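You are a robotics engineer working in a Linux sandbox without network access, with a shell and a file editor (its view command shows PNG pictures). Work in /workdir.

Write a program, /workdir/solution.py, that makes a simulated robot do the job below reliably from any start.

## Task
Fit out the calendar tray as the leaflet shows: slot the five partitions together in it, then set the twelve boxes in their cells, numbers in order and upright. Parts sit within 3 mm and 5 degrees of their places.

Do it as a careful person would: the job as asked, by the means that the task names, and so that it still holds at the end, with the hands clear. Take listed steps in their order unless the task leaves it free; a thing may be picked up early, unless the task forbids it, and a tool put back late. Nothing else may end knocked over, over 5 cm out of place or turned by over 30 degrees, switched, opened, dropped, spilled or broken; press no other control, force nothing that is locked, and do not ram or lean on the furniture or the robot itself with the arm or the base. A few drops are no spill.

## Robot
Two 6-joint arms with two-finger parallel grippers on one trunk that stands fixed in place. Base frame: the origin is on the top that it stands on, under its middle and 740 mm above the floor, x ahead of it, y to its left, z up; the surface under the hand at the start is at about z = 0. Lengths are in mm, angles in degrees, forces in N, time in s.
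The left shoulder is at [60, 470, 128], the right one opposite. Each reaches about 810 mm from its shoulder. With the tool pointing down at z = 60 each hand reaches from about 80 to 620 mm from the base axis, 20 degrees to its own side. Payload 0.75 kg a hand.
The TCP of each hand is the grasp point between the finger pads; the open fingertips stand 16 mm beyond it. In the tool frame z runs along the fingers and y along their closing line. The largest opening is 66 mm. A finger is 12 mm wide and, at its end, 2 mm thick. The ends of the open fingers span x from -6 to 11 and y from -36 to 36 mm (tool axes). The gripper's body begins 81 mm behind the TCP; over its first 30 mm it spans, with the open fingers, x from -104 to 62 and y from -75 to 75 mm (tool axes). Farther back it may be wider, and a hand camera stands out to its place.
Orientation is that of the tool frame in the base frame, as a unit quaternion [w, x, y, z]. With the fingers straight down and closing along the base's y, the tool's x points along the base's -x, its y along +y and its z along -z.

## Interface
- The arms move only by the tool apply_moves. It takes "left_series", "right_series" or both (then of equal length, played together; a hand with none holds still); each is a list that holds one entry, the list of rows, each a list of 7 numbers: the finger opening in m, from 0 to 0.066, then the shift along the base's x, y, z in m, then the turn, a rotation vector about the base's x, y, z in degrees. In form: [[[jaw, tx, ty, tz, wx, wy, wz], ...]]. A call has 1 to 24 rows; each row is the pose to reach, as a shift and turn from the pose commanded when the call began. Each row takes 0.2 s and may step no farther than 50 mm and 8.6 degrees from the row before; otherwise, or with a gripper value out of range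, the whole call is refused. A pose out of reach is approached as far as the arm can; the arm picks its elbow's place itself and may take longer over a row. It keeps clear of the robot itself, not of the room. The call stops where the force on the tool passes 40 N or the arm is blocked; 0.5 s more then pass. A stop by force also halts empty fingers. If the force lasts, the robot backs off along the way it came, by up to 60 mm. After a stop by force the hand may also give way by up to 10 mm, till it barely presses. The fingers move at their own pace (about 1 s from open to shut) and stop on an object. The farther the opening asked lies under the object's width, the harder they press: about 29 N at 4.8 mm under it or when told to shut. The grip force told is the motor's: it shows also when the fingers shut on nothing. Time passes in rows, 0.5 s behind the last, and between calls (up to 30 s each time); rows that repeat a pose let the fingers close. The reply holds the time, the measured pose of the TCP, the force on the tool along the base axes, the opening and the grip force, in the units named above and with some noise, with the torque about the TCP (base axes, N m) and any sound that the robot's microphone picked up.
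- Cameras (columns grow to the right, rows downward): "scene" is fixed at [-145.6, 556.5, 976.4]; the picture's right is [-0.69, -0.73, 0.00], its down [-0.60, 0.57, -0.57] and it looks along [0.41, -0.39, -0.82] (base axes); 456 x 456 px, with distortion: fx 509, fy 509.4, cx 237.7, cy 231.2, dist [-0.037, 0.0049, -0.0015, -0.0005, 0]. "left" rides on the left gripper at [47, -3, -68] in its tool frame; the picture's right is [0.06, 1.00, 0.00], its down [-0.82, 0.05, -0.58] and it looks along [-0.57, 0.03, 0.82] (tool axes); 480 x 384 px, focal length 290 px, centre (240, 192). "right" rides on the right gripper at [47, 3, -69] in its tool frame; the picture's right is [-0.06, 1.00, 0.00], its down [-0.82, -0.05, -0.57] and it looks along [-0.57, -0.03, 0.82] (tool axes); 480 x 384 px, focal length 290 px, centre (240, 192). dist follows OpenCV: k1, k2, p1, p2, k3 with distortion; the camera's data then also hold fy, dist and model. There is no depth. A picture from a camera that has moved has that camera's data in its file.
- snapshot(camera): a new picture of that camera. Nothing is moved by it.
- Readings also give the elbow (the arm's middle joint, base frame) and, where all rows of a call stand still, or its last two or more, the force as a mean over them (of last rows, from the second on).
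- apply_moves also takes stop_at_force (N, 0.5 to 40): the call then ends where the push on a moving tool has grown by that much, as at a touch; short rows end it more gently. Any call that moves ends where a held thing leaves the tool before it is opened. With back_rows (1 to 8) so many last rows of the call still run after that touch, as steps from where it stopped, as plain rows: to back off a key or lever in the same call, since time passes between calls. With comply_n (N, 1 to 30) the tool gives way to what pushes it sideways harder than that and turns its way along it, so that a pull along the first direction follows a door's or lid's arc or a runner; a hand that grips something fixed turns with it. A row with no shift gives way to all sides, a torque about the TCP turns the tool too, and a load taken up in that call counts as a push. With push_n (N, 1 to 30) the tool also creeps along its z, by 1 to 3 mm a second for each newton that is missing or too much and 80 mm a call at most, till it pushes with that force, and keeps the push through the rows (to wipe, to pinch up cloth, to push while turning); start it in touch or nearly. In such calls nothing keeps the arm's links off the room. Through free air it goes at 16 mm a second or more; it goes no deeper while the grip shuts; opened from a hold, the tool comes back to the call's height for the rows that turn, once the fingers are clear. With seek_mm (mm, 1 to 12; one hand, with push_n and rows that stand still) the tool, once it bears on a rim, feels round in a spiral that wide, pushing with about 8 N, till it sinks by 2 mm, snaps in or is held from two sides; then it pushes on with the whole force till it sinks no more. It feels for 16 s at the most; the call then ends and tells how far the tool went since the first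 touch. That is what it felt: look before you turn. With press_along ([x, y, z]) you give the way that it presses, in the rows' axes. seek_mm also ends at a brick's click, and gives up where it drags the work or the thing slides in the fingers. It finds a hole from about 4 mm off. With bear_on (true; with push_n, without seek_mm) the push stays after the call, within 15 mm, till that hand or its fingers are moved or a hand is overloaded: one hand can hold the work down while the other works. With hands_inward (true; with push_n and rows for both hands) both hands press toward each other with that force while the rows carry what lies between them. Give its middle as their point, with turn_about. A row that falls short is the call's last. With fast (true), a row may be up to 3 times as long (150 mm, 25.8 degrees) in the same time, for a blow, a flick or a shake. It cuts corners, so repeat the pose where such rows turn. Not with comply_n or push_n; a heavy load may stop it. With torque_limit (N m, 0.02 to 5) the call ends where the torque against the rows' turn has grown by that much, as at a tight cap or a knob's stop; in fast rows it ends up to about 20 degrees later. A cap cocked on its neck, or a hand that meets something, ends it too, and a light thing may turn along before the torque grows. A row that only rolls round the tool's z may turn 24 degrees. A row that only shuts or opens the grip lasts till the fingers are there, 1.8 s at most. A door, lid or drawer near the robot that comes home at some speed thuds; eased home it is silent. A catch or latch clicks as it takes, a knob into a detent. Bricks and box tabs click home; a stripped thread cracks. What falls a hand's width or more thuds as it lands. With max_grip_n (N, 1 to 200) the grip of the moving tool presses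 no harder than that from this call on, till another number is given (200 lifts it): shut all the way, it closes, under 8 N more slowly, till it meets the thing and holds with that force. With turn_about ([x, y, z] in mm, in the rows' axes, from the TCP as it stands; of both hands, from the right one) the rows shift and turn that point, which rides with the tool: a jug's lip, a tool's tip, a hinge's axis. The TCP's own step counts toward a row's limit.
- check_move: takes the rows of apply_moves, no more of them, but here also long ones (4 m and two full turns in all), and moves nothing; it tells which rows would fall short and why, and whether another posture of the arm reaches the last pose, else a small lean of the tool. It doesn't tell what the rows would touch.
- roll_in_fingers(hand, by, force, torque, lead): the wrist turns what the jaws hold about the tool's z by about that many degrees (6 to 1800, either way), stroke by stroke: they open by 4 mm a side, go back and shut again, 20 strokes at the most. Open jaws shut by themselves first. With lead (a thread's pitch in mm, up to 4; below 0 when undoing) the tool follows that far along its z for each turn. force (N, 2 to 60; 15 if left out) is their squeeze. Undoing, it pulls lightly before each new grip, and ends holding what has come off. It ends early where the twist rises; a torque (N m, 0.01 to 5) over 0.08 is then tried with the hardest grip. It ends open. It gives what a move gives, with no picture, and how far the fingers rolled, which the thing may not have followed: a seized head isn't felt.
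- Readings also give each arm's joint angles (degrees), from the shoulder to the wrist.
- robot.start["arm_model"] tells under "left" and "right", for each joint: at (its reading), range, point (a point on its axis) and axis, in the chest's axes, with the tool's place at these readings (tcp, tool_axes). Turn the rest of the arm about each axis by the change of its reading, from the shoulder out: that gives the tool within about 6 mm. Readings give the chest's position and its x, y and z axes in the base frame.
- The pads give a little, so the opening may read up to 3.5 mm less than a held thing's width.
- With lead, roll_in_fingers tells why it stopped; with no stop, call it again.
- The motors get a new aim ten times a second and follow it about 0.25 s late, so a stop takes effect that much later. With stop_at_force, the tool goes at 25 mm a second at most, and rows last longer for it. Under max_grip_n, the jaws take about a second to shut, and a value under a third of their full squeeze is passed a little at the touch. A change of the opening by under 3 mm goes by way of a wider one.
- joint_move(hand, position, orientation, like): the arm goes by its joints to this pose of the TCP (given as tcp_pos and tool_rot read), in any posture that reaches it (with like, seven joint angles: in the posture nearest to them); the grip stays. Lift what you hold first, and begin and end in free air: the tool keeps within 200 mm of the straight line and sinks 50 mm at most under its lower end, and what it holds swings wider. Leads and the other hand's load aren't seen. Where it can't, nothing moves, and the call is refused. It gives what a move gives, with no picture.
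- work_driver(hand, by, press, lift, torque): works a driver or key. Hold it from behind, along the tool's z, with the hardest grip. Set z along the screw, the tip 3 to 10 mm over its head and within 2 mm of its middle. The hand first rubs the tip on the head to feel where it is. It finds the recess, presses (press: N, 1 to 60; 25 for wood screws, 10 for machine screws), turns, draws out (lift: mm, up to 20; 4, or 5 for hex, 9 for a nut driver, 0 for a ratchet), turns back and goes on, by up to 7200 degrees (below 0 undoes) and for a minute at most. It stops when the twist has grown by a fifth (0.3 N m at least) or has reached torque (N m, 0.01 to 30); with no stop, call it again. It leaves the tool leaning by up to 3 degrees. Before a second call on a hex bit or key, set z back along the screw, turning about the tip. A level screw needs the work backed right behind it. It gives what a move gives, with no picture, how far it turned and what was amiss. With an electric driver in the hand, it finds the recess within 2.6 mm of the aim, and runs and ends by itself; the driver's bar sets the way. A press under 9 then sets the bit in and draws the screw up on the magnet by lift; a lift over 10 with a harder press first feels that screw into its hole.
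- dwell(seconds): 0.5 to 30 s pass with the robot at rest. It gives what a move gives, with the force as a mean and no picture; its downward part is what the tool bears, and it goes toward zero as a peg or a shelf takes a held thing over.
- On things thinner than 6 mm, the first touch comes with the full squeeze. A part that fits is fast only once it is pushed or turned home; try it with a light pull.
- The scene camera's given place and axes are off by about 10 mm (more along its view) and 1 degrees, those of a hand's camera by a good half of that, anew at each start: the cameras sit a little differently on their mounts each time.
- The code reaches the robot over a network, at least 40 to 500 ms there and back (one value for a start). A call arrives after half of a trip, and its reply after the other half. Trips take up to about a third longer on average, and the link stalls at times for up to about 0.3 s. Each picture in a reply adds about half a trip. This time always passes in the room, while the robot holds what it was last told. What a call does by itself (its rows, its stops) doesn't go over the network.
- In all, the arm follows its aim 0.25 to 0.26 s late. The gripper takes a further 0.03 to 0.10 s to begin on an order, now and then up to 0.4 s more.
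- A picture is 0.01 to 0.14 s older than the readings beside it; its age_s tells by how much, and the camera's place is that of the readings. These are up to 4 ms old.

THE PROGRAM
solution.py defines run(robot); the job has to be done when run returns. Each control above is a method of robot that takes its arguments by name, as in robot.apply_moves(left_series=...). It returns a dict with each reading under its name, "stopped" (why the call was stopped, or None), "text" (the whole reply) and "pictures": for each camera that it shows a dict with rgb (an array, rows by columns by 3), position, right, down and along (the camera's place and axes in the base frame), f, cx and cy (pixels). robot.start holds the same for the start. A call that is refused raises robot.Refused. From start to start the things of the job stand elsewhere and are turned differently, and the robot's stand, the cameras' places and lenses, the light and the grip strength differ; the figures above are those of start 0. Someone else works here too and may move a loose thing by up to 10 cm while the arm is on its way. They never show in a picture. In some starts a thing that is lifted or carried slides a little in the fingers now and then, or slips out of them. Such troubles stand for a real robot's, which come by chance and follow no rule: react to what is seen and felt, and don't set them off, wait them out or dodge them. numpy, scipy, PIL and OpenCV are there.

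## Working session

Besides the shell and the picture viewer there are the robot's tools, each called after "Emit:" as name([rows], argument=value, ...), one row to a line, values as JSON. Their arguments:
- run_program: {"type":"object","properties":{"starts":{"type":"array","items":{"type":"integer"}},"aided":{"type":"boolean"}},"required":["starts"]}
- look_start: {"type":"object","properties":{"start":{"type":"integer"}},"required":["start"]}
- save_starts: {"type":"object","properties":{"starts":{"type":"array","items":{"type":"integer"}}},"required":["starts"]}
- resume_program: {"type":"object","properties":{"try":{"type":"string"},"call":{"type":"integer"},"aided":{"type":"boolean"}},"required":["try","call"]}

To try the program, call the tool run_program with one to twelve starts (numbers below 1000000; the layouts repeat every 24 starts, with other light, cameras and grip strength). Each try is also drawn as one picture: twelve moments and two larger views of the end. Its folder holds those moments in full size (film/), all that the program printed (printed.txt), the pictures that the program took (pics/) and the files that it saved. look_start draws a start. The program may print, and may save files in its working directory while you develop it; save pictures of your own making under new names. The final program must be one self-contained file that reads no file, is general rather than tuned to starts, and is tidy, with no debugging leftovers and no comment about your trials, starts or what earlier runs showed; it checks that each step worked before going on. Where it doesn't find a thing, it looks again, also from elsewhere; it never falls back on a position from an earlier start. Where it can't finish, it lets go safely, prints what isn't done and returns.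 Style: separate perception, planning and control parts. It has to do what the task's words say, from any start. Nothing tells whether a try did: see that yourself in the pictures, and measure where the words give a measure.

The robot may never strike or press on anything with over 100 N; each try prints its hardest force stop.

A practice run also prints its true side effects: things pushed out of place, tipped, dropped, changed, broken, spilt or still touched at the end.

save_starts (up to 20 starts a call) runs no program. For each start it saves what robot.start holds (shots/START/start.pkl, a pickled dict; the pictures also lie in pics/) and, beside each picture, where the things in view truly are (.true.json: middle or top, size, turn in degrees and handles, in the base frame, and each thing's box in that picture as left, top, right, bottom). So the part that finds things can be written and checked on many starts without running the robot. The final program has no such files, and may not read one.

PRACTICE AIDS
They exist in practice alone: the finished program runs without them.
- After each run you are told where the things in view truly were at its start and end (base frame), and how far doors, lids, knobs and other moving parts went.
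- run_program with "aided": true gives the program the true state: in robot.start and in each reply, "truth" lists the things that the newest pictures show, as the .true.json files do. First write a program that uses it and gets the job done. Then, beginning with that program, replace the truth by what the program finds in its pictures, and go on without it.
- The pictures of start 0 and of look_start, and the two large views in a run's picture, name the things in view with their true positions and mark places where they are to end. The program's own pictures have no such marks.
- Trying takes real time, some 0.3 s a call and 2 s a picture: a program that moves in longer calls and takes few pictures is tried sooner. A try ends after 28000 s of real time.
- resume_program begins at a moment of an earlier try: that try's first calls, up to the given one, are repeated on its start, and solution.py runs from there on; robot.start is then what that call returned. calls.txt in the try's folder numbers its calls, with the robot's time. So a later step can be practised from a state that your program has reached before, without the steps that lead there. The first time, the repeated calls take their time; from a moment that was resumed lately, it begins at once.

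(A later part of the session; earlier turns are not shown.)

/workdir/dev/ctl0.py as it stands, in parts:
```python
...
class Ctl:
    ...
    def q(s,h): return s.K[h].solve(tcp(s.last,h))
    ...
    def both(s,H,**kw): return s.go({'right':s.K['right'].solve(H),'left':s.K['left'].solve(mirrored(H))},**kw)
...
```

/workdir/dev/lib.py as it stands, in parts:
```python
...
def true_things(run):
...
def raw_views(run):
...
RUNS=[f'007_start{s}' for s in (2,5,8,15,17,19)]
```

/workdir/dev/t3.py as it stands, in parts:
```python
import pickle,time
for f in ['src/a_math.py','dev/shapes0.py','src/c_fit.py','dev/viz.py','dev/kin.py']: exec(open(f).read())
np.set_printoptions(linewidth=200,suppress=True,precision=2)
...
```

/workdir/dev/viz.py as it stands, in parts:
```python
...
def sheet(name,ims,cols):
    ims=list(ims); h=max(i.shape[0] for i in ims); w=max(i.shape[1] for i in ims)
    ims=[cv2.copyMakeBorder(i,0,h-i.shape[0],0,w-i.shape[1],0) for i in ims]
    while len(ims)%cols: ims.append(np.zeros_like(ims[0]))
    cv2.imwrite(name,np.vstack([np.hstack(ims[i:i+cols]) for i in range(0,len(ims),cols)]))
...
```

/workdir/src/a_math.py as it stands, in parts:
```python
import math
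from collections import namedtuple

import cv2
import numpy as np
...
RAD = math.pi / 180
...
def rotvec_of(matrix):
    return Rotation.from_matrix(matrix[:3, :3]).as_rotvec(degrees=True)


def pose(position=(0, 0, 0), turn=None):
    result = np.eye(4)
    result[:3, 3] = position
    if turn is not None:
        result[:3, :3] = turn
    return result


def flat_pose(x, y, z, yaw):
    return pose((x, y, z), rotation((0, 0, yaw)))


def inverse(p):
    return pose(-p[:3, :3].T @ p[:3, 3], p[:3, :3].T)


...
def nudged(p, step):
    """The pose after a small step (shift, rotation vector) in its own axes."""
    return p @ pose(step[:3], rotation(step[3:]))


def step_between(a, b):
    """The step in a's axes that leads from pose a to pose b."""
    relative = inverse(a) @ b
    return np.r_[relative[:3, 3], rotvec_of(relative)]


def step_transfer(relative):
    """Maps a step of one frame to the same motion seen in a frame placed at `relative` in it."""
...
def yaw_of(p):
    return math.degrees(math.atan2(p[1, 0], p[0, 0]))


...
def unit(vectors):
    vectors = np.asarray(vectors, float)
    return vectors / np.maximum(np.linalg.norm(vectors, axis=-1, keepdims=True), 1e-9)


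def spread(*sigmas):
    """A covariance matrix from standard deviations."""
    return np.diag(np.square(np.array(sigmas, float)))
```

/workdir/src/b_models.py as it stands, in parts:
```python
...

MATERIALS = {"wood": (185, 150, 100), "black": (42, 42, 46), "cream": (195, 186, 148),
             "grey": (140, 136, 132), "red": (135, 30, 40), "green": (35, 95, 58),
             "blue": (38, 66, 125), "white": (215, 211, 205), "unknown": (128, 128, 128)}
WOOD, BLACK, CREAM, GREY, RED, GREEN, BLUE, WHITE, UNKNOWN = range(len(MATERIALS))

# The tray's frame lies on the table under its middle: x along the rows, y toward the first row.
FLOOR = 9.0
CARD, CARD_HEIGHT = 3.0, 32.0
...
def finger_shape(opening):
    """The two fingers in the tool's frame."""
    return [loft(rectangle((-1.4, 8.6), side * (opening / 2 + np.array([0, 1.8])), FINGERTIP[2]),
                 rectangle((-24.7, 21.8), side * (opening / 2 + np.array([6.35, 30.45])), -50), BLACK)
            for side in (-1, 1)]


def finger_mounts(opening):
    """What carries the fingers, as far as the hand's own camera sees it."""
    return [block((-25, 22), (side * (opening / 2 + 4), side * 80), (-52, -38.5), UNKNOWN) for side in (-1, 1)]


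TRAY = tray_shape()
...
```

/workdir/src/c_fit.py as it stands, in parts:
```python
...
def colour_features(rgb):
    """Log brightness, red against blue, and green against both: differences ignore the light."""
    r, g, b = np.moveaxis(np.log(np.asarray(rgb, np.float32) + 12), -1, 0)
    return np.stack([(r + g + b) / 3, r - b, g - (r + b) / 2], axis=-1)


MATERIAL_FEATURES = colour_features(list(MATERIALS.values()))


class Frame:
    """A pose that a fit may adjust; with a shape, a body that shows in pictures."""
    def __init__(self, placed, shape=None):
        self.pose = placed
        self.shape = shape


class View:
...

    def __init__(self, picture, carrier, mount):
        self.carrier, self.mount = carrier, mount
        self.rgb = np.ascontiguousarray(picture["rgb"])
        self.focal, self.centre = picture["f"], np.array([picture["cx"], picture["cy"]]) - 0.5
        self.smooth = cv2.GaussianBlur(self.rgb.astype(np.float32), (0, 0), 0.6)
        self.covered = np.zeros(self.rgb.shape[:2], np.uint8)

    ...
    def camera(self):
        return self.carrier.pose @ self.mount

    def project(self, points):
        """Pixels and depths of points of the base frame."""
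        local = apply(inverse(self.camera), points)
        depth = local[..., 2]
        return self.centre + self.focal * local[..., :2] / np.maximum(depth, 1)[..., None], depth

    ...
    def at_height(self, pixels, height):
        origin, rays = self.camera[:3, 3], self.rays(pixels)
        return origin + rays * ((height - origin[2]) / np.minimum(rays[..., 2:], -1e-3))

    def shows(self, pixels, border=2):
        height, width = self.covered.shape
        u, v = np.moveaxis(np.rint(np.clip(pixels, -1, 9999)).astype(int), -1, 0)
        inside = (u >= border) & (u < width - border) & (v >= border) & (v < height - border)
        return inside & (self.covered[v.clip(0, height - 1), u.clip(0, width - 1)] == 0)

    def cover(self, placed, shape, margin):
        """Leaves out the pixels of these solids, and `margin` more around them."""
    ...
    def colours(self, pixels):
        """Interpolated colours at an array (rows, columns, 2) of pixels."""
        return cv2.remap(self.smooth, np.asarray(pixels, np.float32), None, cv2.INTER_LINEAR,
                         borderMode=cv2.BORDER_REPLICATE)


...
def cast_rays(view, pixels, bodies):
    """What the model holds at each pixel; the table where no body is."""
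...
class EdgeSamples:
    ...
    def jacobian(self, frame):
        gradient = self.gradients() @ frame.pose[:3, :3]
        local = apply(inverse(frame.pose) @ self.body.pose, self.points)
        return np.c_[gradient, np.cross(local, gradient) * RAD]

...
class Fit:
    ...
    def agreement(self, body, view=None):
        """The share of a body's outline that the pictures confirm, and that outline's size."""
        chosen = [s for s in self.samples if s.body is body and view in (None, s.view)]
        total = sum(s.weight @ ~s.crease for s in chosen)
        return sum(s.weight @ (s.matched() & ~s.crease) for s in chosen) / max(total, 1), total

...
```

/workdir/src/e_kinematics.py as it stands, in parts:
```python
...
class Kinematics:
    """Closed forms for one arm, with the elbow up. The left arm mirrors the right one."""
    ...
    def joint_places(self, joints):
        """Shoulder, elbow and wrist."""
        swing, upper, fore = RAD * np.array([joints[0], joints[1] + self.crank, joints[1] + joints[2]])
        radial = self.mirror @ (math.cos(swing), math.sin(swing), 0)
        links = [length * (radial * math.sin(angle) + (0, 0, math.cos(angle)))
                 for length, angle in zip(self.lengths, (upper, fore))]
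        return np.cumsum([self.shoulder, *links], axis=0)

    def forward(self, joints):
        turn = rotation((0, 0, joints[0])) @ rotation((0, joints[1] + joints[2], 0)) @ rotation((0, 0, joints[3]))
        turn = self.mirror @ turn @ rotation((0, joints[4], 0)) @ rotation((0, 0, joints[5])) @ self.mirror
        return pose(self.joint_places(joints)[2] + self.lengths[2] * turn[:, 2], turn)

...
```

View /workdir/view/a.png

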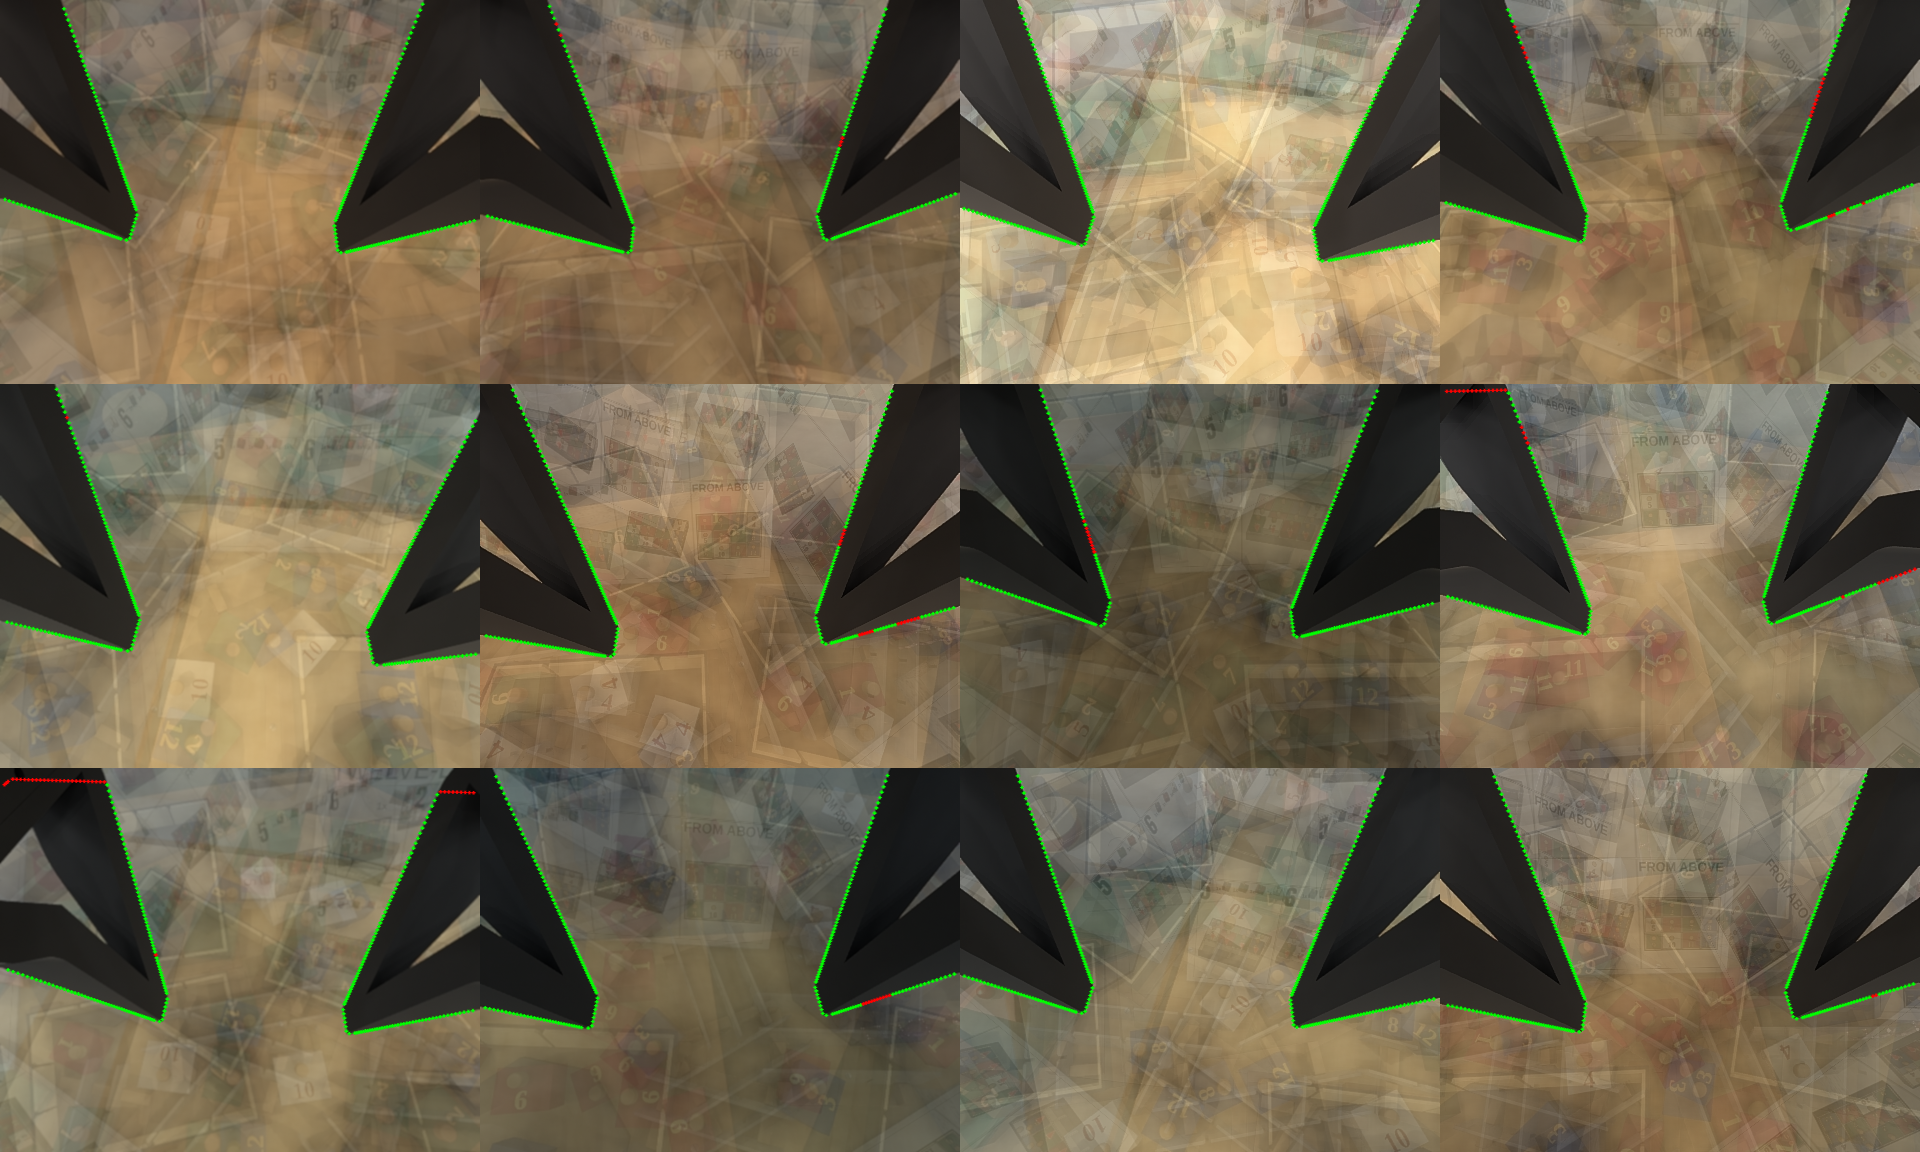

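```bash
cd /workdir; cat > dev/t12.py <<'E'
exec(open('/workdir/dev/lib.py').read())
MO=pickle.load(open('dev/mounts.pkl','rb')); out={}
for run in RUNS:
    V=raw_views(run); T=true_things(run)
    for v in V:
        v.mount=MO[run,v.hand]; v.cover(v.carrier.pose,finger_shape(66)+finger_mounts(66),4)
    def fit(v,scene,extra=[],reach=40,free=None):
        S=[b for b in scene if v.shows(v.project(b.pose[:3,3])[0],-100) or b.shape is TRAY]
        S=[b for b in scene if v.project(b.pose[:3,3])[1]>30 and np.linalg.norm(b.pose[:3,3]-v.camera[:3,3])<520]
        if not S: return None
        f=Fit([(v,b,S) for b in S],[Prior(v.carrier,v.start,spread(5,5,5,2,2,2.5))]+extra).run(reach)
        A=np.array([f.agreement(b) for b in S]); v.score=(A[:,0]@A[:,1]/max(1,A[:,1].sum()),A[:,1].sum()); v.cov=f.covariance[:6,:6]; v.fit=f
        return f
    for v in V: v.start=v.read; v.score=(0,0); fit(v,T)
    for h in ('left','right'):
        G=[v for v in V if v.hand==h and v.score[0]>.6 and v.score[1]>60]
        for v in V:
            if v.hand==h and v not in G:
                g=min(G,key=lambda g:np.linalg.norm((g.q-v.q)*[1,1,1,1,1,.5])); v.start=v.carrier.pose=v.read@inverse(g.read)@g.carrier.pose; fit(v,T,reach=30)
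    G=[v for v in V if v.score[0]>.6 and v.score[1]>60 and v.tag!='snap low']
    best=None
    for x in (310,340):
      for y in range(-30,91,30):
        tray=Frame(flat_pose(x,y,0,-90),TRAY)
        f=Fit([(v,tray,[tray]) for v in G[::3]],[Prior(tray,tray.pose,spread(12,12,1,.2,.2,4))]).run(30)
        a=f.agreement(tray)[0]
        if best is None or a>best[0]: best=(a,tray)
    tray=best[1]
    for it in range(2):
        f=Fit([(v,tray,[tray]+T) for v in G],[Prior(tray,flat_pose(*tray.pose[:2,3],0,yaw_of(tray.pose)),spread(12,12,3,.2,.2,4))]).run(5)
        for v in V: v.start=v.carrier.pose; fit(v,T+[tray],reach=14)
    print(run,'tray',tray.pose[:3,3],yaw_of(tray.pose),f.agreement(tray),'scores',np.array([v.score[0] for v in V]).round(1))
    out[run]=dict(tray=tray.pose,views=[dict(hand=v.hand,q=v.q,read=v.read,true=v.carrier.pose,cov=v.cov,score=v.score,tag=v.tag) for v in V])
pickle.dump(out,open('dev/truecam.pkl','wb'))
for run in RUNS[:2]:
  for h in ('left','right'):
    for v in out[run]['views']:
        if v['hand']==h and v['score'][0]>.55: print(run,h,v['q'].round(),v['true'][:3,3]-v['read'][:3,3],rotvec_of(v['true'][:3,:3]@v['read'][:3,:3].T),np.sqrt(np.diag(v['cov']))[[0,2,3]])
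E
python3 dev/t12.py
```

```text
007_start2 tray [324.99 -29.74  -0.46] -89.97185189385351 (np.float64(0.9000849539066416), np.float64(3397.3557138274964)) scores [0.9 0.9 0.9 0.9 0.9 0.9 0.9 0.9 0.8 0.9 0.9 0.9 0.9 0.9 0.8 1.  0.9 0.8 0.9 1.  0.9 0.8 0.9 0.9 0.9 0.8 1.  0.9 0.9 0.9]
007_start5 tray [324.86  70.16  -0.41] -89.8647086200442 (np.float64(0.9358671560037773), np.float64(3919.542378824165)) scores [0.9 0.7 0.9 0.9 0.9 0.8 0.9 0.9 0.9 0.9 0.9 0.9 0.9 0.8 0.9 0.9 0.9 0.8 0.9 0.9 0.9 0.9 0.9 0.9 0.9 1.  0.9 0.8 0.9 0.9]
007_start8 tray [325.19 -30.16  -0.11] -89.92802995364711 (np.float64(0.9418677434977589), np.float64(4119.161217117487)) scores [0.9 0.9 1.  0.9 0.9 1.  0.9 0.9 0.8 0.9 1.  0.9 0.9 1.  0.9 0.9 1.  1.  0.9 1.  0.8 0.8 0.9 0.9 0.9 0.9 1.  0.9 0.8 0.9]
007_start15 tray [324.74  69.86  -0.67] -89.9402437632317 (np.float64(0.9604391931148973), np.float64(3330.0115904800205)) scores [0.9 0.9 1.  0.9 0.9 0.9 0.9 0.9 0.9 0.9 1.  0.9 0.9 1.  0.9 0.9 1.  0.9 0.9 1.  0.9 0.9 0.9 0.9 0.9 1.  1.  1.  0.9 0.9]
007_start17 tray [324.7   69.97  -0.4 ] -89.92658970219387 (np.float64(0.9173835343269974), np.float64(3326.466982917938)) scores [0.9 0.9 0.9 1.  0.9 0.9 0.8 0.9 0.8 0.8 0.9 1.  0.9 1.  0.9 1.  0.9 0.9 0.9 0.9 0.9 0.9 0.9 0.9 0.9 0.9 0.9 0.8 0.9 0.9]
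007_start19 tray [275.55 -29.78  -0.44] -89.95275980693053 (np.float64(0.9657941221183703), np.float64(2941.9505419422235)) scores [0.9 1.  1.  1.  0.9 0.9 0.9 0.9 0.9 0.9 0.9 0.9 0.9 0.9 1.  0.9 0.9 0.9 1.  1.  0.9 0.9 1.  1.  1.  0.9 1.  0.9 0.9 0.9]
007_start2 left [ 50.   5.  75.  -0. 100.  50.] [3.09 2.63 0.34] [ 0.91 -0.24  0.35] [0.71 0.48 0.18]
007_start2 left [  57.   -6.   90.  -14.   83. -138.] [3.46 2.49 0.9 ] [ 0.7  -0.56  0.51] [0.69 0.34 0.09]
007_start2 left [ 57.   9.  70. -20. 100. -97.] [2.2  2.31 1.72] [ 0.71 -0.72  0.65] [0.48 0.44 0.1 ]
007_start2 left [ 61.  -8.  92. -13. 113. -43.] [4.1  2.77 1.27] [ 0.73 -0.72  0.47] [0.52 0.48 0.09]
007_start2 left [ 35.  11.  66.  -6. 112. -37.] [0.65 1.78 1.39] [ 1.3  -0.31  0.52] [0.46 0.58 0.13]
007_start2 left [ 16.   3.  78.  -3. 110. -15.] [2.78 3.88 0.68] [0.91 0.79 0.37] [1.47 1.21 0.38]
007_start2 left [ -8.   1.  81.   1. 114.   2.] [0.61 4.14 0.28] [0.66 1.06 0.37] [1.7  1.67 0.47]
007_start2 left [ 20. -27. 107.  13.  95. 117.] [-0.81  2.7  -2.19] [ 1.33 -0.22  0.26] [2.09 1.03 0.37]
007_start2 left [69. 16. 76.  0. 88. 29.] [3.28 1.89 1.12] [ 0.67 -0.61  0.06] [0.18 0.23 0.06]
007_start2 left [ 54.  18.  80.   3.  78. -36.] [ 2.52  2.12 -0.29] [ 0.85 -0.35 -0.11] [0.09 0.15 0.06]
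007_start2 left [ 49.  31.  56.   0.  94. -81.] [2.49 1.98 0.18] [ 1.07 -0.27  0.2 ] [0.14 0.32 0.06]
007_start2 left [63. 31. 64. -0. 85. 63.] [2.1  0.79 0.61] [ 0.84 -0.6   0.04] [0.47 0.56 0.15]
007_start2 left [ 52.  -8. 120.  -4.  75. -28.] [2.45 1.25 1.14] [ 1.17 -0.77 -0.22] [0.24 0.22 0.1 ]
007_start2 left [ 43.   8. 102. -10.  78. 124.] [2.4  0.6  2.91] [ 0.6  -0.75 -0.16] [0.21 0.22 0.09]
007_start2 left [ 33.   0. 112. -10.  69. -88.] [2.14 1.1  1.59] [ 1.15 -0.47 -0.25] [0.17 0.31 0.11]
007_start2 right [53. 21. 63. -0. 97. 53.] [ 1.82 -2.08 -1.13] [ 0.13  0.6  -2.36] [0.55 0.38 0.12]
007_start2 right [  57.   -6.   89.  -13.   84. -138.] [ 0.81 -1.74 -1.5 ] [ 0.52  0.75 -2.43] [0.39 0.23 0.05]
007_start2 right [ 57.   9.  70. -20. 100. -98.] [ 1.21 -1.58 -2.21] [ 0.67  0.42 -2.42] [0.37 0.48 0.11]
007_start2 right [ 60.  -8.  91. -13. 113. -44.] [ 2.54 -1.27 -0.14] [-0.01  0.08 -2.33] [0.34 0.33 0.07]
007_start2 right [ 35.  11.  66.  -6. 112. -38.] [ 0.77 -0.24 -1.55] [-0.06  0.29 -2.36] [0.38 0.27 0.08]
007_start2 right [ 15.   3.  77.  -2. 111. -16.] [ 1.62  0.7  -1.23] [-0.38  0.51 -2.37] [0.81 0.77 0.24]
007_start2 right [ -8.   1.  80.   1. 115.   2.] [ 2.81  3.86 -0.14] [-1.06  0.8  -2.32] [2.14 1.85 0.56]
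007_start2 right [ 19. -27. 106.  13.  95. 116.] [ 2.89  0.16 -0.81] [-0.29  1.49 -2.11] [1.48 0.27 0.11]
007_start2 right [69. 16. 75.  0. 89. 29.] [ 1.7  -1.23 -0.42] [-0.13  0.51 -2.47] [0.19 0.19 0.09]
007_start2 right [ 54.  18.  80.   3.  79. -36.] [ 1.08 -0.84 -0.34] [-0.07  0.96 -2.47] [0.23 0.12 0.08]
007_start2 right [ 49.  31.  55.   1.  95. -81.] [ 1.   -0.66 -0.77] [-0.16  0.76 -2.44] [0.24 0.3  0.07]
007_start2 right [63. 31. 64. -0. 85. 63.] [ 1.18 -1.07 -0.36] [-0.1   0.49 -2.45] [0.08 0.07 0.08]
007_start2 right [ 44.  13.  95.  -2.  75. -68.] [ 0.2  -0.47 -1.25] [-0.05  0.63 -2.6 ] [0.07 0.11 0.05]
007_start2 right [38. 18. 86.  3. 86. 17.] [ 1.32 -1.47 -0.73] [ 0.09  0.79 -2.23] [0.17 0.23 0.17]
007_start2 right [ 13.   6. 106. -11.  81. -46.] [ 1.04  0.57 -0.74] [-0.36  0.25 -2.45] [0.15 0.36 0.12]
007_start5 left [24.  4. 86. -0. 91. 24.] [ 1.84  3.82 -0.11] [ 3.39 -0.95 -0.01] [0.64 0.34 0.21]
007_start5 left [  57.   -6.   90.  -13.   84. -138.] [ 4.9  -0.01  0.51] [ 2.72 -2.81  0.65] [0.37 0.25 0.06]
007_start5 left [ 57.   9.  70. -20. 100. -97.] [4.72 0.72 0.94] [ 2.35 -2.58  1.07] [0.32 0.28 0.06]
007_start5 left [ 60.  -8.  92. -13. 113. -43.] [ 6.06 -0.45  2.29] [ 2.8  -3.09  0.61] [0.26 0.26 0.07]
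007_start5 left [ 35.  11.  66.  -6. 112. -37.] [ 2.96 -0.15  0.67] [ 3.84 -1.38  0.97] [0.48 0.58 0.15]
007_start5 left [ 16.   3.  78.  -3. 110. -15.] [ 2.12 -0.11 -1.2 ] [ 4.26 -0.31  0.96] [1.2  0.67 0.2 ]
007_start5 left [ -8.   1.  81.   1. 114.   2.] [ 0.22  2.63 -1.97] [3.5  1.35 0.86] [1.74 1.16 0.59]
007_start5 left [ 19. -27. 106.  13.  95. 116.] [ 1.93  8.15 -3.89] [ 3.07 -0.83  0.31] [1.12 0.22 0.1 ]
007_start5 left [69. 16. 76. -0. 89. 29.] [ 4.93 -0.12 -2.7 ] [ 1.97 -2.99  0.06] [0.2  0.17 0.06]
007_start5 left [ 55.  18.  80.   3.  78. -36.] [ 3.19  0.75 -3.59] [ 2.81 -2.32 -0.41] [0.14 0.09 0.06]
007_start5 left [ 49.  31.  56.   1.  94. -81.] [ 2.32  0.48 -3.05] [ 3.29 -2.13  0.38] [0.12 0.11 0.05]
007_start5 left [63. 31. 64. -0. 85. 63.] [ 4.15 -0.59 -3.01] [ 2.29 -2.73 -0.23] [0.18 0.18 0.07]
007_start5 left [ 42.  -6. 120.  16.  74.  67.] [ 3.87  2.97 -5.61] [ 3.4  -1.51 -1.7 ] [0.27 0.99 0.12]
007_start5 left [ 49.  21.  83.  -6.  88. -27.] [ 4.46  0.6  -0.48] [ 3.16 -2.29 -0.63] [0.07 0.08 0.05]
007_start5 left [  20.   -4.  118.    8.   80. -148.] [ 1.2   8.14 -1.47] [ 3.98 -0.66 -1.01] [1.27 1.78 0.29]
007_start5 right [ 62.  28.  51.   0. 102.  62.] [-0.27  1.77 -3.36] [-0.11 -1.79 -0.2 ] [0.3  0.23 0.07]
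007_start5 right [  56.   -6.   89.  -13.   84. -139.] [-0.06  3.38 -1.14] [-0.71 -1.56 -0.12] [0.41 0.25 0.1 ]
007_start5 right [ 57.  10.  69. -20. 101. -98.] [-0.28  3.2  -0.78] [-0.48 -1.64 -0.17] [0.44 0.29 0.1 ]
007_start5 right [ 61.  -8.  91. -13. 114. -43.] [-0.15  3.21 -1.16] [-0.46 -1.95 -0.13] [0.46 0.32 0.08]
007_start5 right [ 35.  11.  65.  -6. 113. -38.] [ 3.27  3.48 -0.92] [-1.35 -0.87 -0.21] [1.91 1.   0.26]
007_start5 right [ 16.   4.  76.  -2. 111. -16.] [0.96 3.94 0.35] [-2.1  -0.99 -0.37] [0.64 1.15 0.27]
007_start5 right [ -8.   2.  79.   1. 116.   2.] [ 1.09 -0.05 -1.  ] [-1.87  0.06 -0.73] [2.26 1.84 0.5 ]
007_start5 right [ 19. -27. 106.  13.  95. 116.] [ 0.97 -7.33 -3.46] [-0.01 -0.97 -0.62] [1.89 0.31 0.19]
007_start5 right [68. 16. 76.  0. 89. 28.] [ 0.44  2.27 -3.26] [-0.06 -1.62  0.08] [0.13 0.14 0.06]
007_start5 right [ 54.  18.  79.   3.  79. -36.] [ 0.55  2.51 -2.87] [-0.61 -1.38  0.19] [0.11 0.21 0.1 ]
007_start5 right [ 49.  31.  56.   0.  95. -81.] [-0.29  2.34 -3.13] [-0.71 -1.33 -0.17] [0.12 0.16 0.06]
007_start5 right [63. 31. 64.  0. 85. 63.] [ 0.23  2.22 -3.19] [-0.29 -1.64  0.19] [0.08 0.14 0.05]
007_start5 right [ 57.  -3. 114.   2.  69. 110.] [-0.08  0.6  -4.35] [-0.44 -2.58  0.43] [0.17 0.36 0.15]
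007_start5 right [  40.   -5.  117.   -5.   65. -143.] [ 0.37  2.32 -2.53] [-1.26 -1.07  0.56] [0.12 0.14 0.11]
007_start5 right [  51.  -20.  131.   -8.   62. -138.] [ 1.18  2.57 -2.32] [-0.92 -1.1   0.58] [0.13 0.14 0.08]
```

```bash
cd /workdir; cat > dev/t13.py <<'E'
exec(open('/workdir/dev/lib.py').read())
D=pickle.load(open('dev/truecam.pkl','rb'))
st=pickle.load(open('shots/0/start.pkl','rb'))
K={h:Kinematics(st['arm_model'][h],st['chest position']) for h in ('left','right')}
def basis(k,q,names):
    J=k.jacobian(q); H=k.forward(q); B=[];S=[]
    sh,el,wr=k.joint_places(q); tool=(wr+H[:3,3])/2
    axis=k.mirror@[math.cos(q[0]*RAD),math.sin(q[0]*RAD),0]
    if 'off' in names: B+=list(J.T);S+=[1.5]*3+[2.5]*3
    if 'sag' in names:
        B+=[J[:,1]*((wr-sh)@axis)/400,J[:,2]*((wr-el)@axis)/300];S+=[1,1]
    if 'wsag' in names:
        B+=[J[:,4]*J[:3,4]@H[2,:3]/3.5*1 if 0 else J[:,4]*(J[:3,4]@H[2,:3])/3.5,J[:,3]*(J[:3,3]@H[2,:3])/3.5];S+=[2,2]
    if 'tool' in names: B+=list(np.eye(6));S+=[1,1,1,.3,.3,.3]
    if 'base' in names: B+=list(step_transfer(inverse(pose(sh))@H).T);S+=[2,2,2,.3,.3,.3]
    if 'gain' in names: B+=[J[:,j]*(q[j]-[45,10,80,0,90,0][j])/100 for j in range(6)];S+=[1]*6
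    if 'len' in names: B+=[np.r_[H[:3,:3].T@unit(v),0,0,0] for v in (el-sh,wr-el)];S+=[1,1]
    return np.array(B).T,np.array(S)
for names in (['off'],['off','tool'],['off','tool','sag'],['off','tool','wsag'],['off','tool','gain'],['off','tool','base'],['off','tool','sag','wsag'],['off','tool','sag','wsag','base','len'],['off','tool','sag','wsag','gain']):
    RES=[];PAR=[];LOO=[]
    for run in D:
        for h in K:
            V=[v for v in D[run]['views'] if v['hand']==h and v['score'][0]>.6]
            def solve(V):
                th=None
                for it in range(3):
                    A=0;b=0
                    for v in V:
                        B,S=basis(K[h],v['q'],names)
                        if th is None: th=np.zeros(len(S))
                        pred=nudged(v['read']@inverse(K[h].forward(v['q']))@K[h].forward(v['q']+th[:6]),B[:,6:]@th[6:])
                        v['res']=step_between(pred,v['true']); W=np.linalg.inv(v['cov']+spread(.5,.5,.5,.15,.15,.15))
                        A=A+B.T@W@B;b=b+B.T@W@v['res']
                    th=th+np.linalg.solve(A+np.diag(S**-2.),b-th/S**2)
                return th
            th=solve(V);PAR.append(th)
            RES+=[np.r_[v['true'][:3,:3]@v['res'][:3],v['true'][:3,:3]@v['res'][3:]] for v in V if np.sqrt(np.diag(v['cov']))[:3].max()<.5]
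    print(names,np.std(RES,0),len(RES))
    if len(names)==4 or len(names)==5: print(np.array(PAR).round(1)) if len(names)==4 else print(np.mean(PAR,0),np.std(PAR,0))
E
python3 dev/t13.py
```

```text
['off'] [0.96 1.04 0.95 0.29 0.26 0.11] 95
['off', 'tool'] [0.87 0.94 0.85 0.22 0.22 0.09] 95
['off', 'tool', 'sag'] [0.78 0.96 0.59 0.23 0.21 0.09] 95
['off', 'tool', 'wsag'] [0.83 0.92 0.85 0.22 0.22 0.09] 95
['off', 'tool', 'gain'] [0.69 0.82 0.62 0.23 0.21 0.12] 95
['off', 'tool', 'base'] [0.42 0.43 0.49 0.18 0.17 0.08] 95
['off', 'tool', 'sag', 'wsag'] [0.74 0.94 0.59 0.24 0.21 0.09] 95
[[ 0.1  0.4 -1.5 -1.1  0.6  0.3 -0.2  1.  -0.2 -0.1  0.1  0.2  0.3  0.1  0.1 -0. ]
 [-0.4  0.8 -0.2  0.4  0.5  2.  -0.5 -0.1 -0.3  0.1 -0.4  0.1  0.2 -0.1 -0.   0. ]
 [ 1.1  1.2 -0.7 -3.6  0.9  1.2 -0.3 -0.2 -0.   0.1 -0.6 -0.3  0.9  0.2  0.2 -0. ]
 [ 0.9  0.   0.8 -1.6 -0.6  0.9  0.1 -0.7  0.3 -0.3 -0.6 -0.4  1.2 -0.3 -0.1  0. ]
 [-1.6  2.2 -3.7  2.3  3.  -2.6 -1.2  2.3 -0.4  1.  -0.5  0.7  0.7  0.2  0.2  0. ]
 [ 1.2 -0.5  0.8 -2.4 -1.4  1.3  0.5 -0.2  0.5 -0.1 -0.3  0.1 -0.5 -0.3  0.   0. ]
 [ 0.3  1.8 -1.6 -2.5  2.5 -2.8 -0.6  0.3 -0.6  0.3 -0.8 -0.3  0.7  0.1  0.1  0. ]
 [-1.2 -0.  -0.   2.4  0.7 -0.3  0.   0.  -0.3  0.1  0.5 -0.1  0.5 -0.  -0.3 -0. ]
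 [ 1.6 -1.   1.  -2.9 -1.3 -0.2  0.6 -0.5  0.5 -0.5 -0.8 -0.6  1.2  0.3 -0.2  0. ]
 [ 0.8  1.4 -1.6 -3.1  1.2 -4.1 -0.3  0.9 -0.1  0.5 -1.   0.1 -1.1 -0.1  0.2 -0.1]
 [ 0.6 -1.3  0.9 -1.  -1.5  3.1  0.6  0.   0.4 -0.4 -0.7 -0.7  1.3  0.1  0.  -0. ]
 [ 0.9  0.5  0.5 -2.9 -0.1  0.3 -0.1 -0.7  0.2  0.2 -0.7 -0.   0.5 -0.1  0.1  0. ]]
['off', 'tool', 'sag', 'wsag', 'base', 'len'] [0.41 0.41 0.41 0.17 0.16 0.08] 95
['off', 'tool', 'sag', 'wsag', 'gain'] [0.67 0.81 0.59 0.23 0.21 0.12] 95
[ 0.41  0.4  -0.27 -1.36  0.29 -0.06 -0.06  0.1  -0.17 -0.   -0.37 -0.13  0.06  0.01  0.03  0.   -0.28 -0.03  0.04 -0.01  0.27 -0.03] [0.93 1.06 1.09 1.95 1.37 1.99 0.67 0.55 0.32 0.16 0.34 0.36 0.73 0.18 0.17 0.03 0.47 0.33 0.37 0.16 0.45 0.05]
```

```bash
cd /workdir; sed -i 's/^FLOOR = 9.0/FLOOR = 8.6/' src/b_models.py; cat > dev/t14.py <<'E'
exec(open('/workdir/dev/lib.py').read())
D=pickle.load(open('dev/truecam.pkl','rb')); MO=pickle.load(open('dev/mounts.pkl','rb'))
rng=np.random.default_rng(0); F={m:[] for m in range(9)}
for run in RUNS:
    V=raw_views(run); T=true_things(run)+[Frame(D[run]['tray']@pose((0,0,.4)),TRAY)]
    for h in ('left','right'):
        S=[]
        for v,d in zip(V,D[run]['views']):
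            if v.hand!=h: continue
            v.mount=MO[run,h]; v.carrier.pose=d['true']; v.cover(v.carrier.pose,finger_shape(66)+finger_mounts(66),4)
            px=rng.uniform((3,3),(476,380),(12000,2)); px=px[v.shows(px)]
            m=[cast_rays(v,px+o,T).material for o in ((0,0),(1.5,0),(-1.5,0),(0,1.5),(0,-1.5))]
            ok=(np.array(m)==m[0]).all(0); p=v.at_height(px,0); ok&=(p[:,0]>60)&(p[:,0]<500)&(abs(p[:,1])<520)
            S.append((colour_features(v.colours(px[ok][None])[0]),m[0][ok],v.tag))
        f=np.concatenate([s[0] for s in S]);m=np.concatenate([s[1] for s in S])
        w=np.median(f[m==WOOD],0); print(run,h,w,np.percentile([np.median(s[0][s[1]==WOOD,0]) for s in S],[0,100])-w[0], np.median(f[m==GREY],0),np.median(f[m==WHITE],0) if (m==WHITE).any() else '')
        for k in F: F[k].append(f[m==k]-w+MATERIAL_FEATURES[WOOD])
cols=[(60,150,200),(0,0,0),(0,220,220),(130,130,130),(0,0,220),(0,160,0),(220,0,0),(220,0,220)]
im=np.full((600,1700,3),255,np.uint8)
for k in range(8):
    f=np.concatenate(F[k]); print(list(MATERIALS)[k],MATERIAL_FEATURES[k],np.percentile(f,[5,50,95],axis=0).T.ravel())
    for a in f[rng.integers(0,len(f),1500)]:
        cv2.circle(im,(int(400+a[1]*300),int(250-a[2]*350)),1,cols[k],-1); cv2.circle(im,(int(1300+a[1]*300),int(550-(a[0]-3)*200)),1,cols[k],-1)
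for x in np.arange(-1,1.3,.25):
    for o in (400,1300): cv2.putText(im,str(x),(int(o+x*300),590),0,.4,(0,0,0))
for y in np.arange(-.75,.7,.25): cv2.putText(im,str(y),(0,int(250-y*350)),0,.4,(0,0,0))
for y in np.arange(3,5.7,.5): cv2.putText(im,str(y),(900,int(550-(y-3)*200)),0,.4,(0,0,0))
cv2.imwrite('view/a.png',im)
E
python3 dev/t14.py
```

```text
007_start2 left [4.97 0.61 0.07] [-0.08  0.1 ] [ 4.6   0.29 -0.  ] [5.19 0.18 0.  ]
007_start2 right [4.83 0.58 0.07] [-0.14  0.17] [ 4.63  0.22 -0.01] [5.02 0.24 0.01]
007_start5 left [5.27 0.52 0.08] [-0.49  0.11] [4.83 0.26 0.  ] [5.5  0.07 0.01]
007_start5 right [5.02 0.55 0.08] [-0.56  0.14] [4.81 0.2  0.01] [4.94 0.27 0.03]
007_start8 left [5.1 0.5 0.1] [-0.11  0.15] [4.8  0.18 0.02] [5.34 0.07 0.03]
007_start8 right [4.93 0.6  0.07] [-0.13  0.1 ] [ 4.8   0.25 -0.  ] [5.2  0.15 0.01]
007_start15 left [4.62 0.48 0.09] [-0.17  0.25] [4.6  0.1  0.03] [4.96 0.04 0.03]
007_start15 right [5.01 0.49 0.07] [-0.21  0.14] [4.85 0.13 0.  ] [5.28 0.06 0.01]
007_start17 left [4.89 0.45 0.09] [-0.11  0.08] [4.67 0.11 0.01] [5.31 0.01 0.02]
007_start17 right [4.72 0.41 0.09] [-0.22  0.1 ] [4.49 0.06 0.02] [4.78 0.03 0.02]
007_start19 left [4.95 0.46 0.09] [-0.15  0.09] [4.7  0.12 0.01] [5.27 0.02 0.02]
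007_start19 right [4.85 0.54 0.08] [-0.14  0.15] [4.66 0.19 0.01] [5.05 0.14 0.02]
wood [5.03 0.56 0.09] [4.33 5.03 5.25 0.45 0.56 0.63 0.04 0.09 0.1 ]
black [ 4.01 -0.07 -0.04] [ 3.4   4.02  4.45  0.01  0.05  0.19 -0.03 -0.01  0.02]
cream [5.23 0.26 0.08] [4.16 4.92 5.35 0.29 0.36 0.45 0.06 0.08 0.1 ]
grey [5.   0.05 0.  ] [4.32 4.8  5.17 0.17 0.22 0.34 0.   0.01 0.03]
red [ 4.23  1.04 -0.73] [ 3.73  4.36  4.78  0.72  0.98  1.11 -0.5  -0.42 -0.11]
green [ 4.26 -0.4   0.62] [ 3.64  4.31  4.84 -0.1   0.    0.34  0.21  0.36  0.43]
blue [ 4.4  -1.01 -0.06] [ 3.83  4.49  4.94 -0.59 -0.48  0.13 -0.08 -0.06  0.01]
white [5.4  0.05 0.  ] [ 4.55  5.3   5.59  0.05  0.13  0.37 -0.01  0.02  0.04]
```

View /workdir/view/a.png

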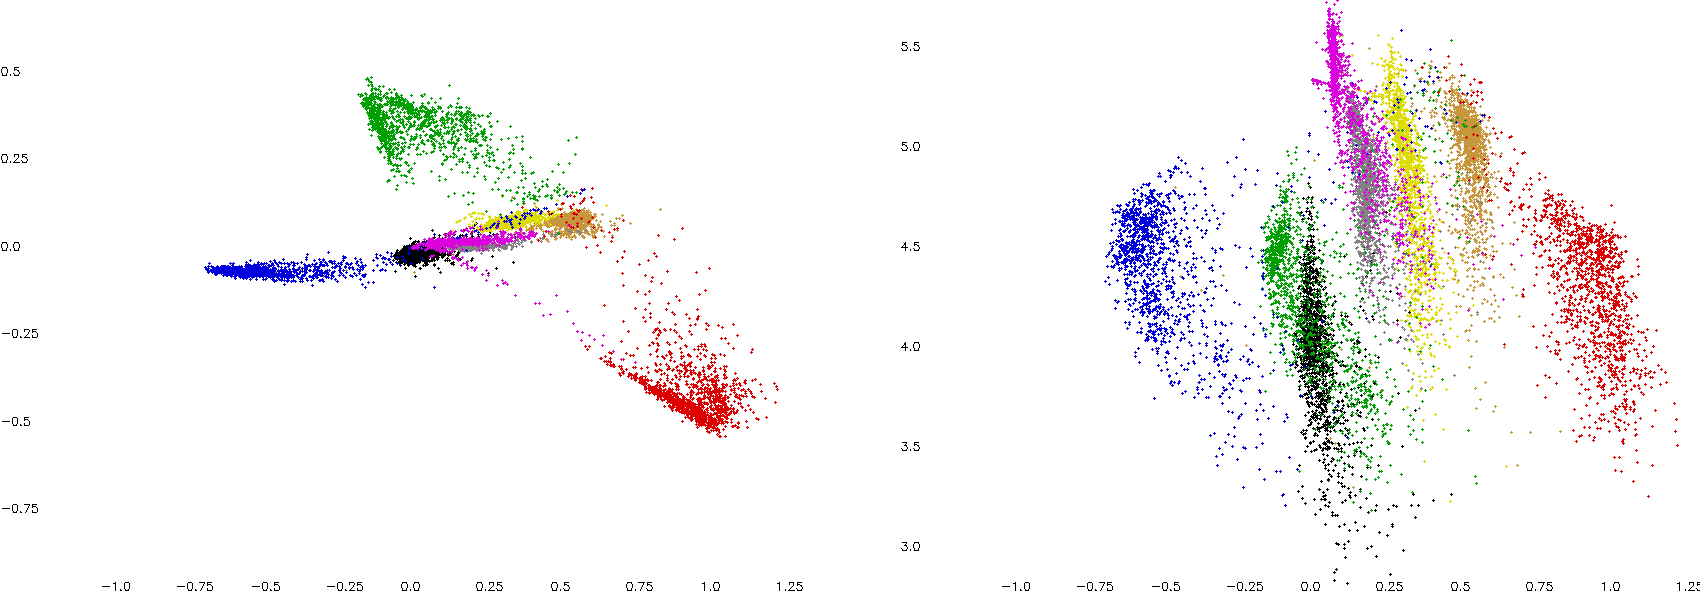

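```bash
cd /workdir; python3 - <<'E'
s=open('src/b_models.py').read()
a=s.index('MATERIALS = {'); b=s.index("# The tray's frame lies")
s=s[:a]+'''# Each material's log brightness, red against blue, and green against both.
MATERIALS = np.array([(5.03, 0.56, 0.09), (4.00, 0.05, -0.01), (5.05, 0.35, 0.08), (4.85, 0.22, 0.01),
                      (4.40, 0.98, -0.43), (4.35, -0.02, 0.36), (4.50, -0.50, -0.06), (5.30, 0.13, 0.02),
                      (4.80, 0.30, 0.00)], np.float32)
WOOD, BLACK, CREAM, GREY, RED, GREEN, BLUE, WHITE, UNKNOWN = range(len(MATERIALS))

'''+s[b:]
open('src/b_models.py','w').write(s)
s=open('src/c_fit.py').read()
s=s.replace('''MATERIAL_FEATURES = colour_features(list(MATERIALS.values()))


''','').replace('MATERIAL_FEATURES','MATERIALS')
s=s.replace('''    def __init__(self, picture, carrier, mount):
        self.carrier, self.mount = carrier, mount
''','''    def __init__(self, picture, carrier, mount, tint=0):
        self.carrier, self.mount, self.tint = carrier, mount, tint
''')
s=s.replace('''    def project(self, points):''','''    @cached_property
    def materials(self):
        """The likeliest material at each pixel."""
        features, misfits = colour_features(self.smooth) - self.tint, []
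        for material in MATERIALS[:UNKNOWN]:
            tolerance = np.array([0.35, 0.07, 0.025]) + 0.22 * np.abs(material - MATERIALS[GREY])[1:].max() * np.array([0, 1, 0.6])
            misfits.append(np.sum(((features - material) / tolerance) ** 2 + 2 * np.log(tolerance), -1))
        return np.argmin(misfits, axis=0)

    def project(self, points):''')
open('src/c_fit.py','w').write(s)
s=open('src/a_math.py').read()
s=s.replace('from collections import namedtuple\n','from collections import namedtuple\nfrom functools import cached_property\n')
open('src/a_math.py','w').write(s)
E
cat > dev/t15.py <<'E'
exec(open('/workdir/dev/lib.py').read())
D=pickle.load(open('dev/truecam.pkl','rb')); MO=pickle.load(open('dev/mounts.pkl','rb'))
def table_tint(views):
    features = np.concatenate([colour_features(view.smooth[:160:4, ::4]).reshape(-1, 3) for view in views])
    woody = np.abs(features[:, 1] - np.percentile(features[:, 1], 65)) < 0.1
    return np.median(features[woody], axis=0) - MATERIALS[WOOD]
cols=np.array([(60,150,200),(0,0,0),(0,220,220),(130,130,130),(0,0,220),(0,160,0),(220,0,0),(255,255,255)],np.uint8)
ims=[]
for run,h,I in ((RUNS[1],'right',(4,5,9)),(RUNS[1],'left',(2,5,9)),(RUNS[3],'left',(2,5,10)),(RUNS[0],'left',(3,5,6))):
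    V=[v for v in raw_views(run) if v.hand==h]; tint=table_tint(V[:8]); print(tint+MATERIALS[0])
    for i in I:
        v=V[i]; v.tint=tint; t=time.time(); m=v.materials
        ims+=[cv2.resize(x,None,fx=.65,fy=.65,interpolation=cv2.INTER_AREA) for x in (v.rgb[::-1,::-1,::-1],cols[m][::-1,::-1])]
print(time.time()-t)
sheet('view/a.png',ims,6)
E
python3 dev/t15.py
```

```text
[5.05 0.55 0.08]
[5.3  0.51 0.08]
[4.6  0.49 0.1 ]
[4.98 0.61 0.08]
0.05499625205993652
```

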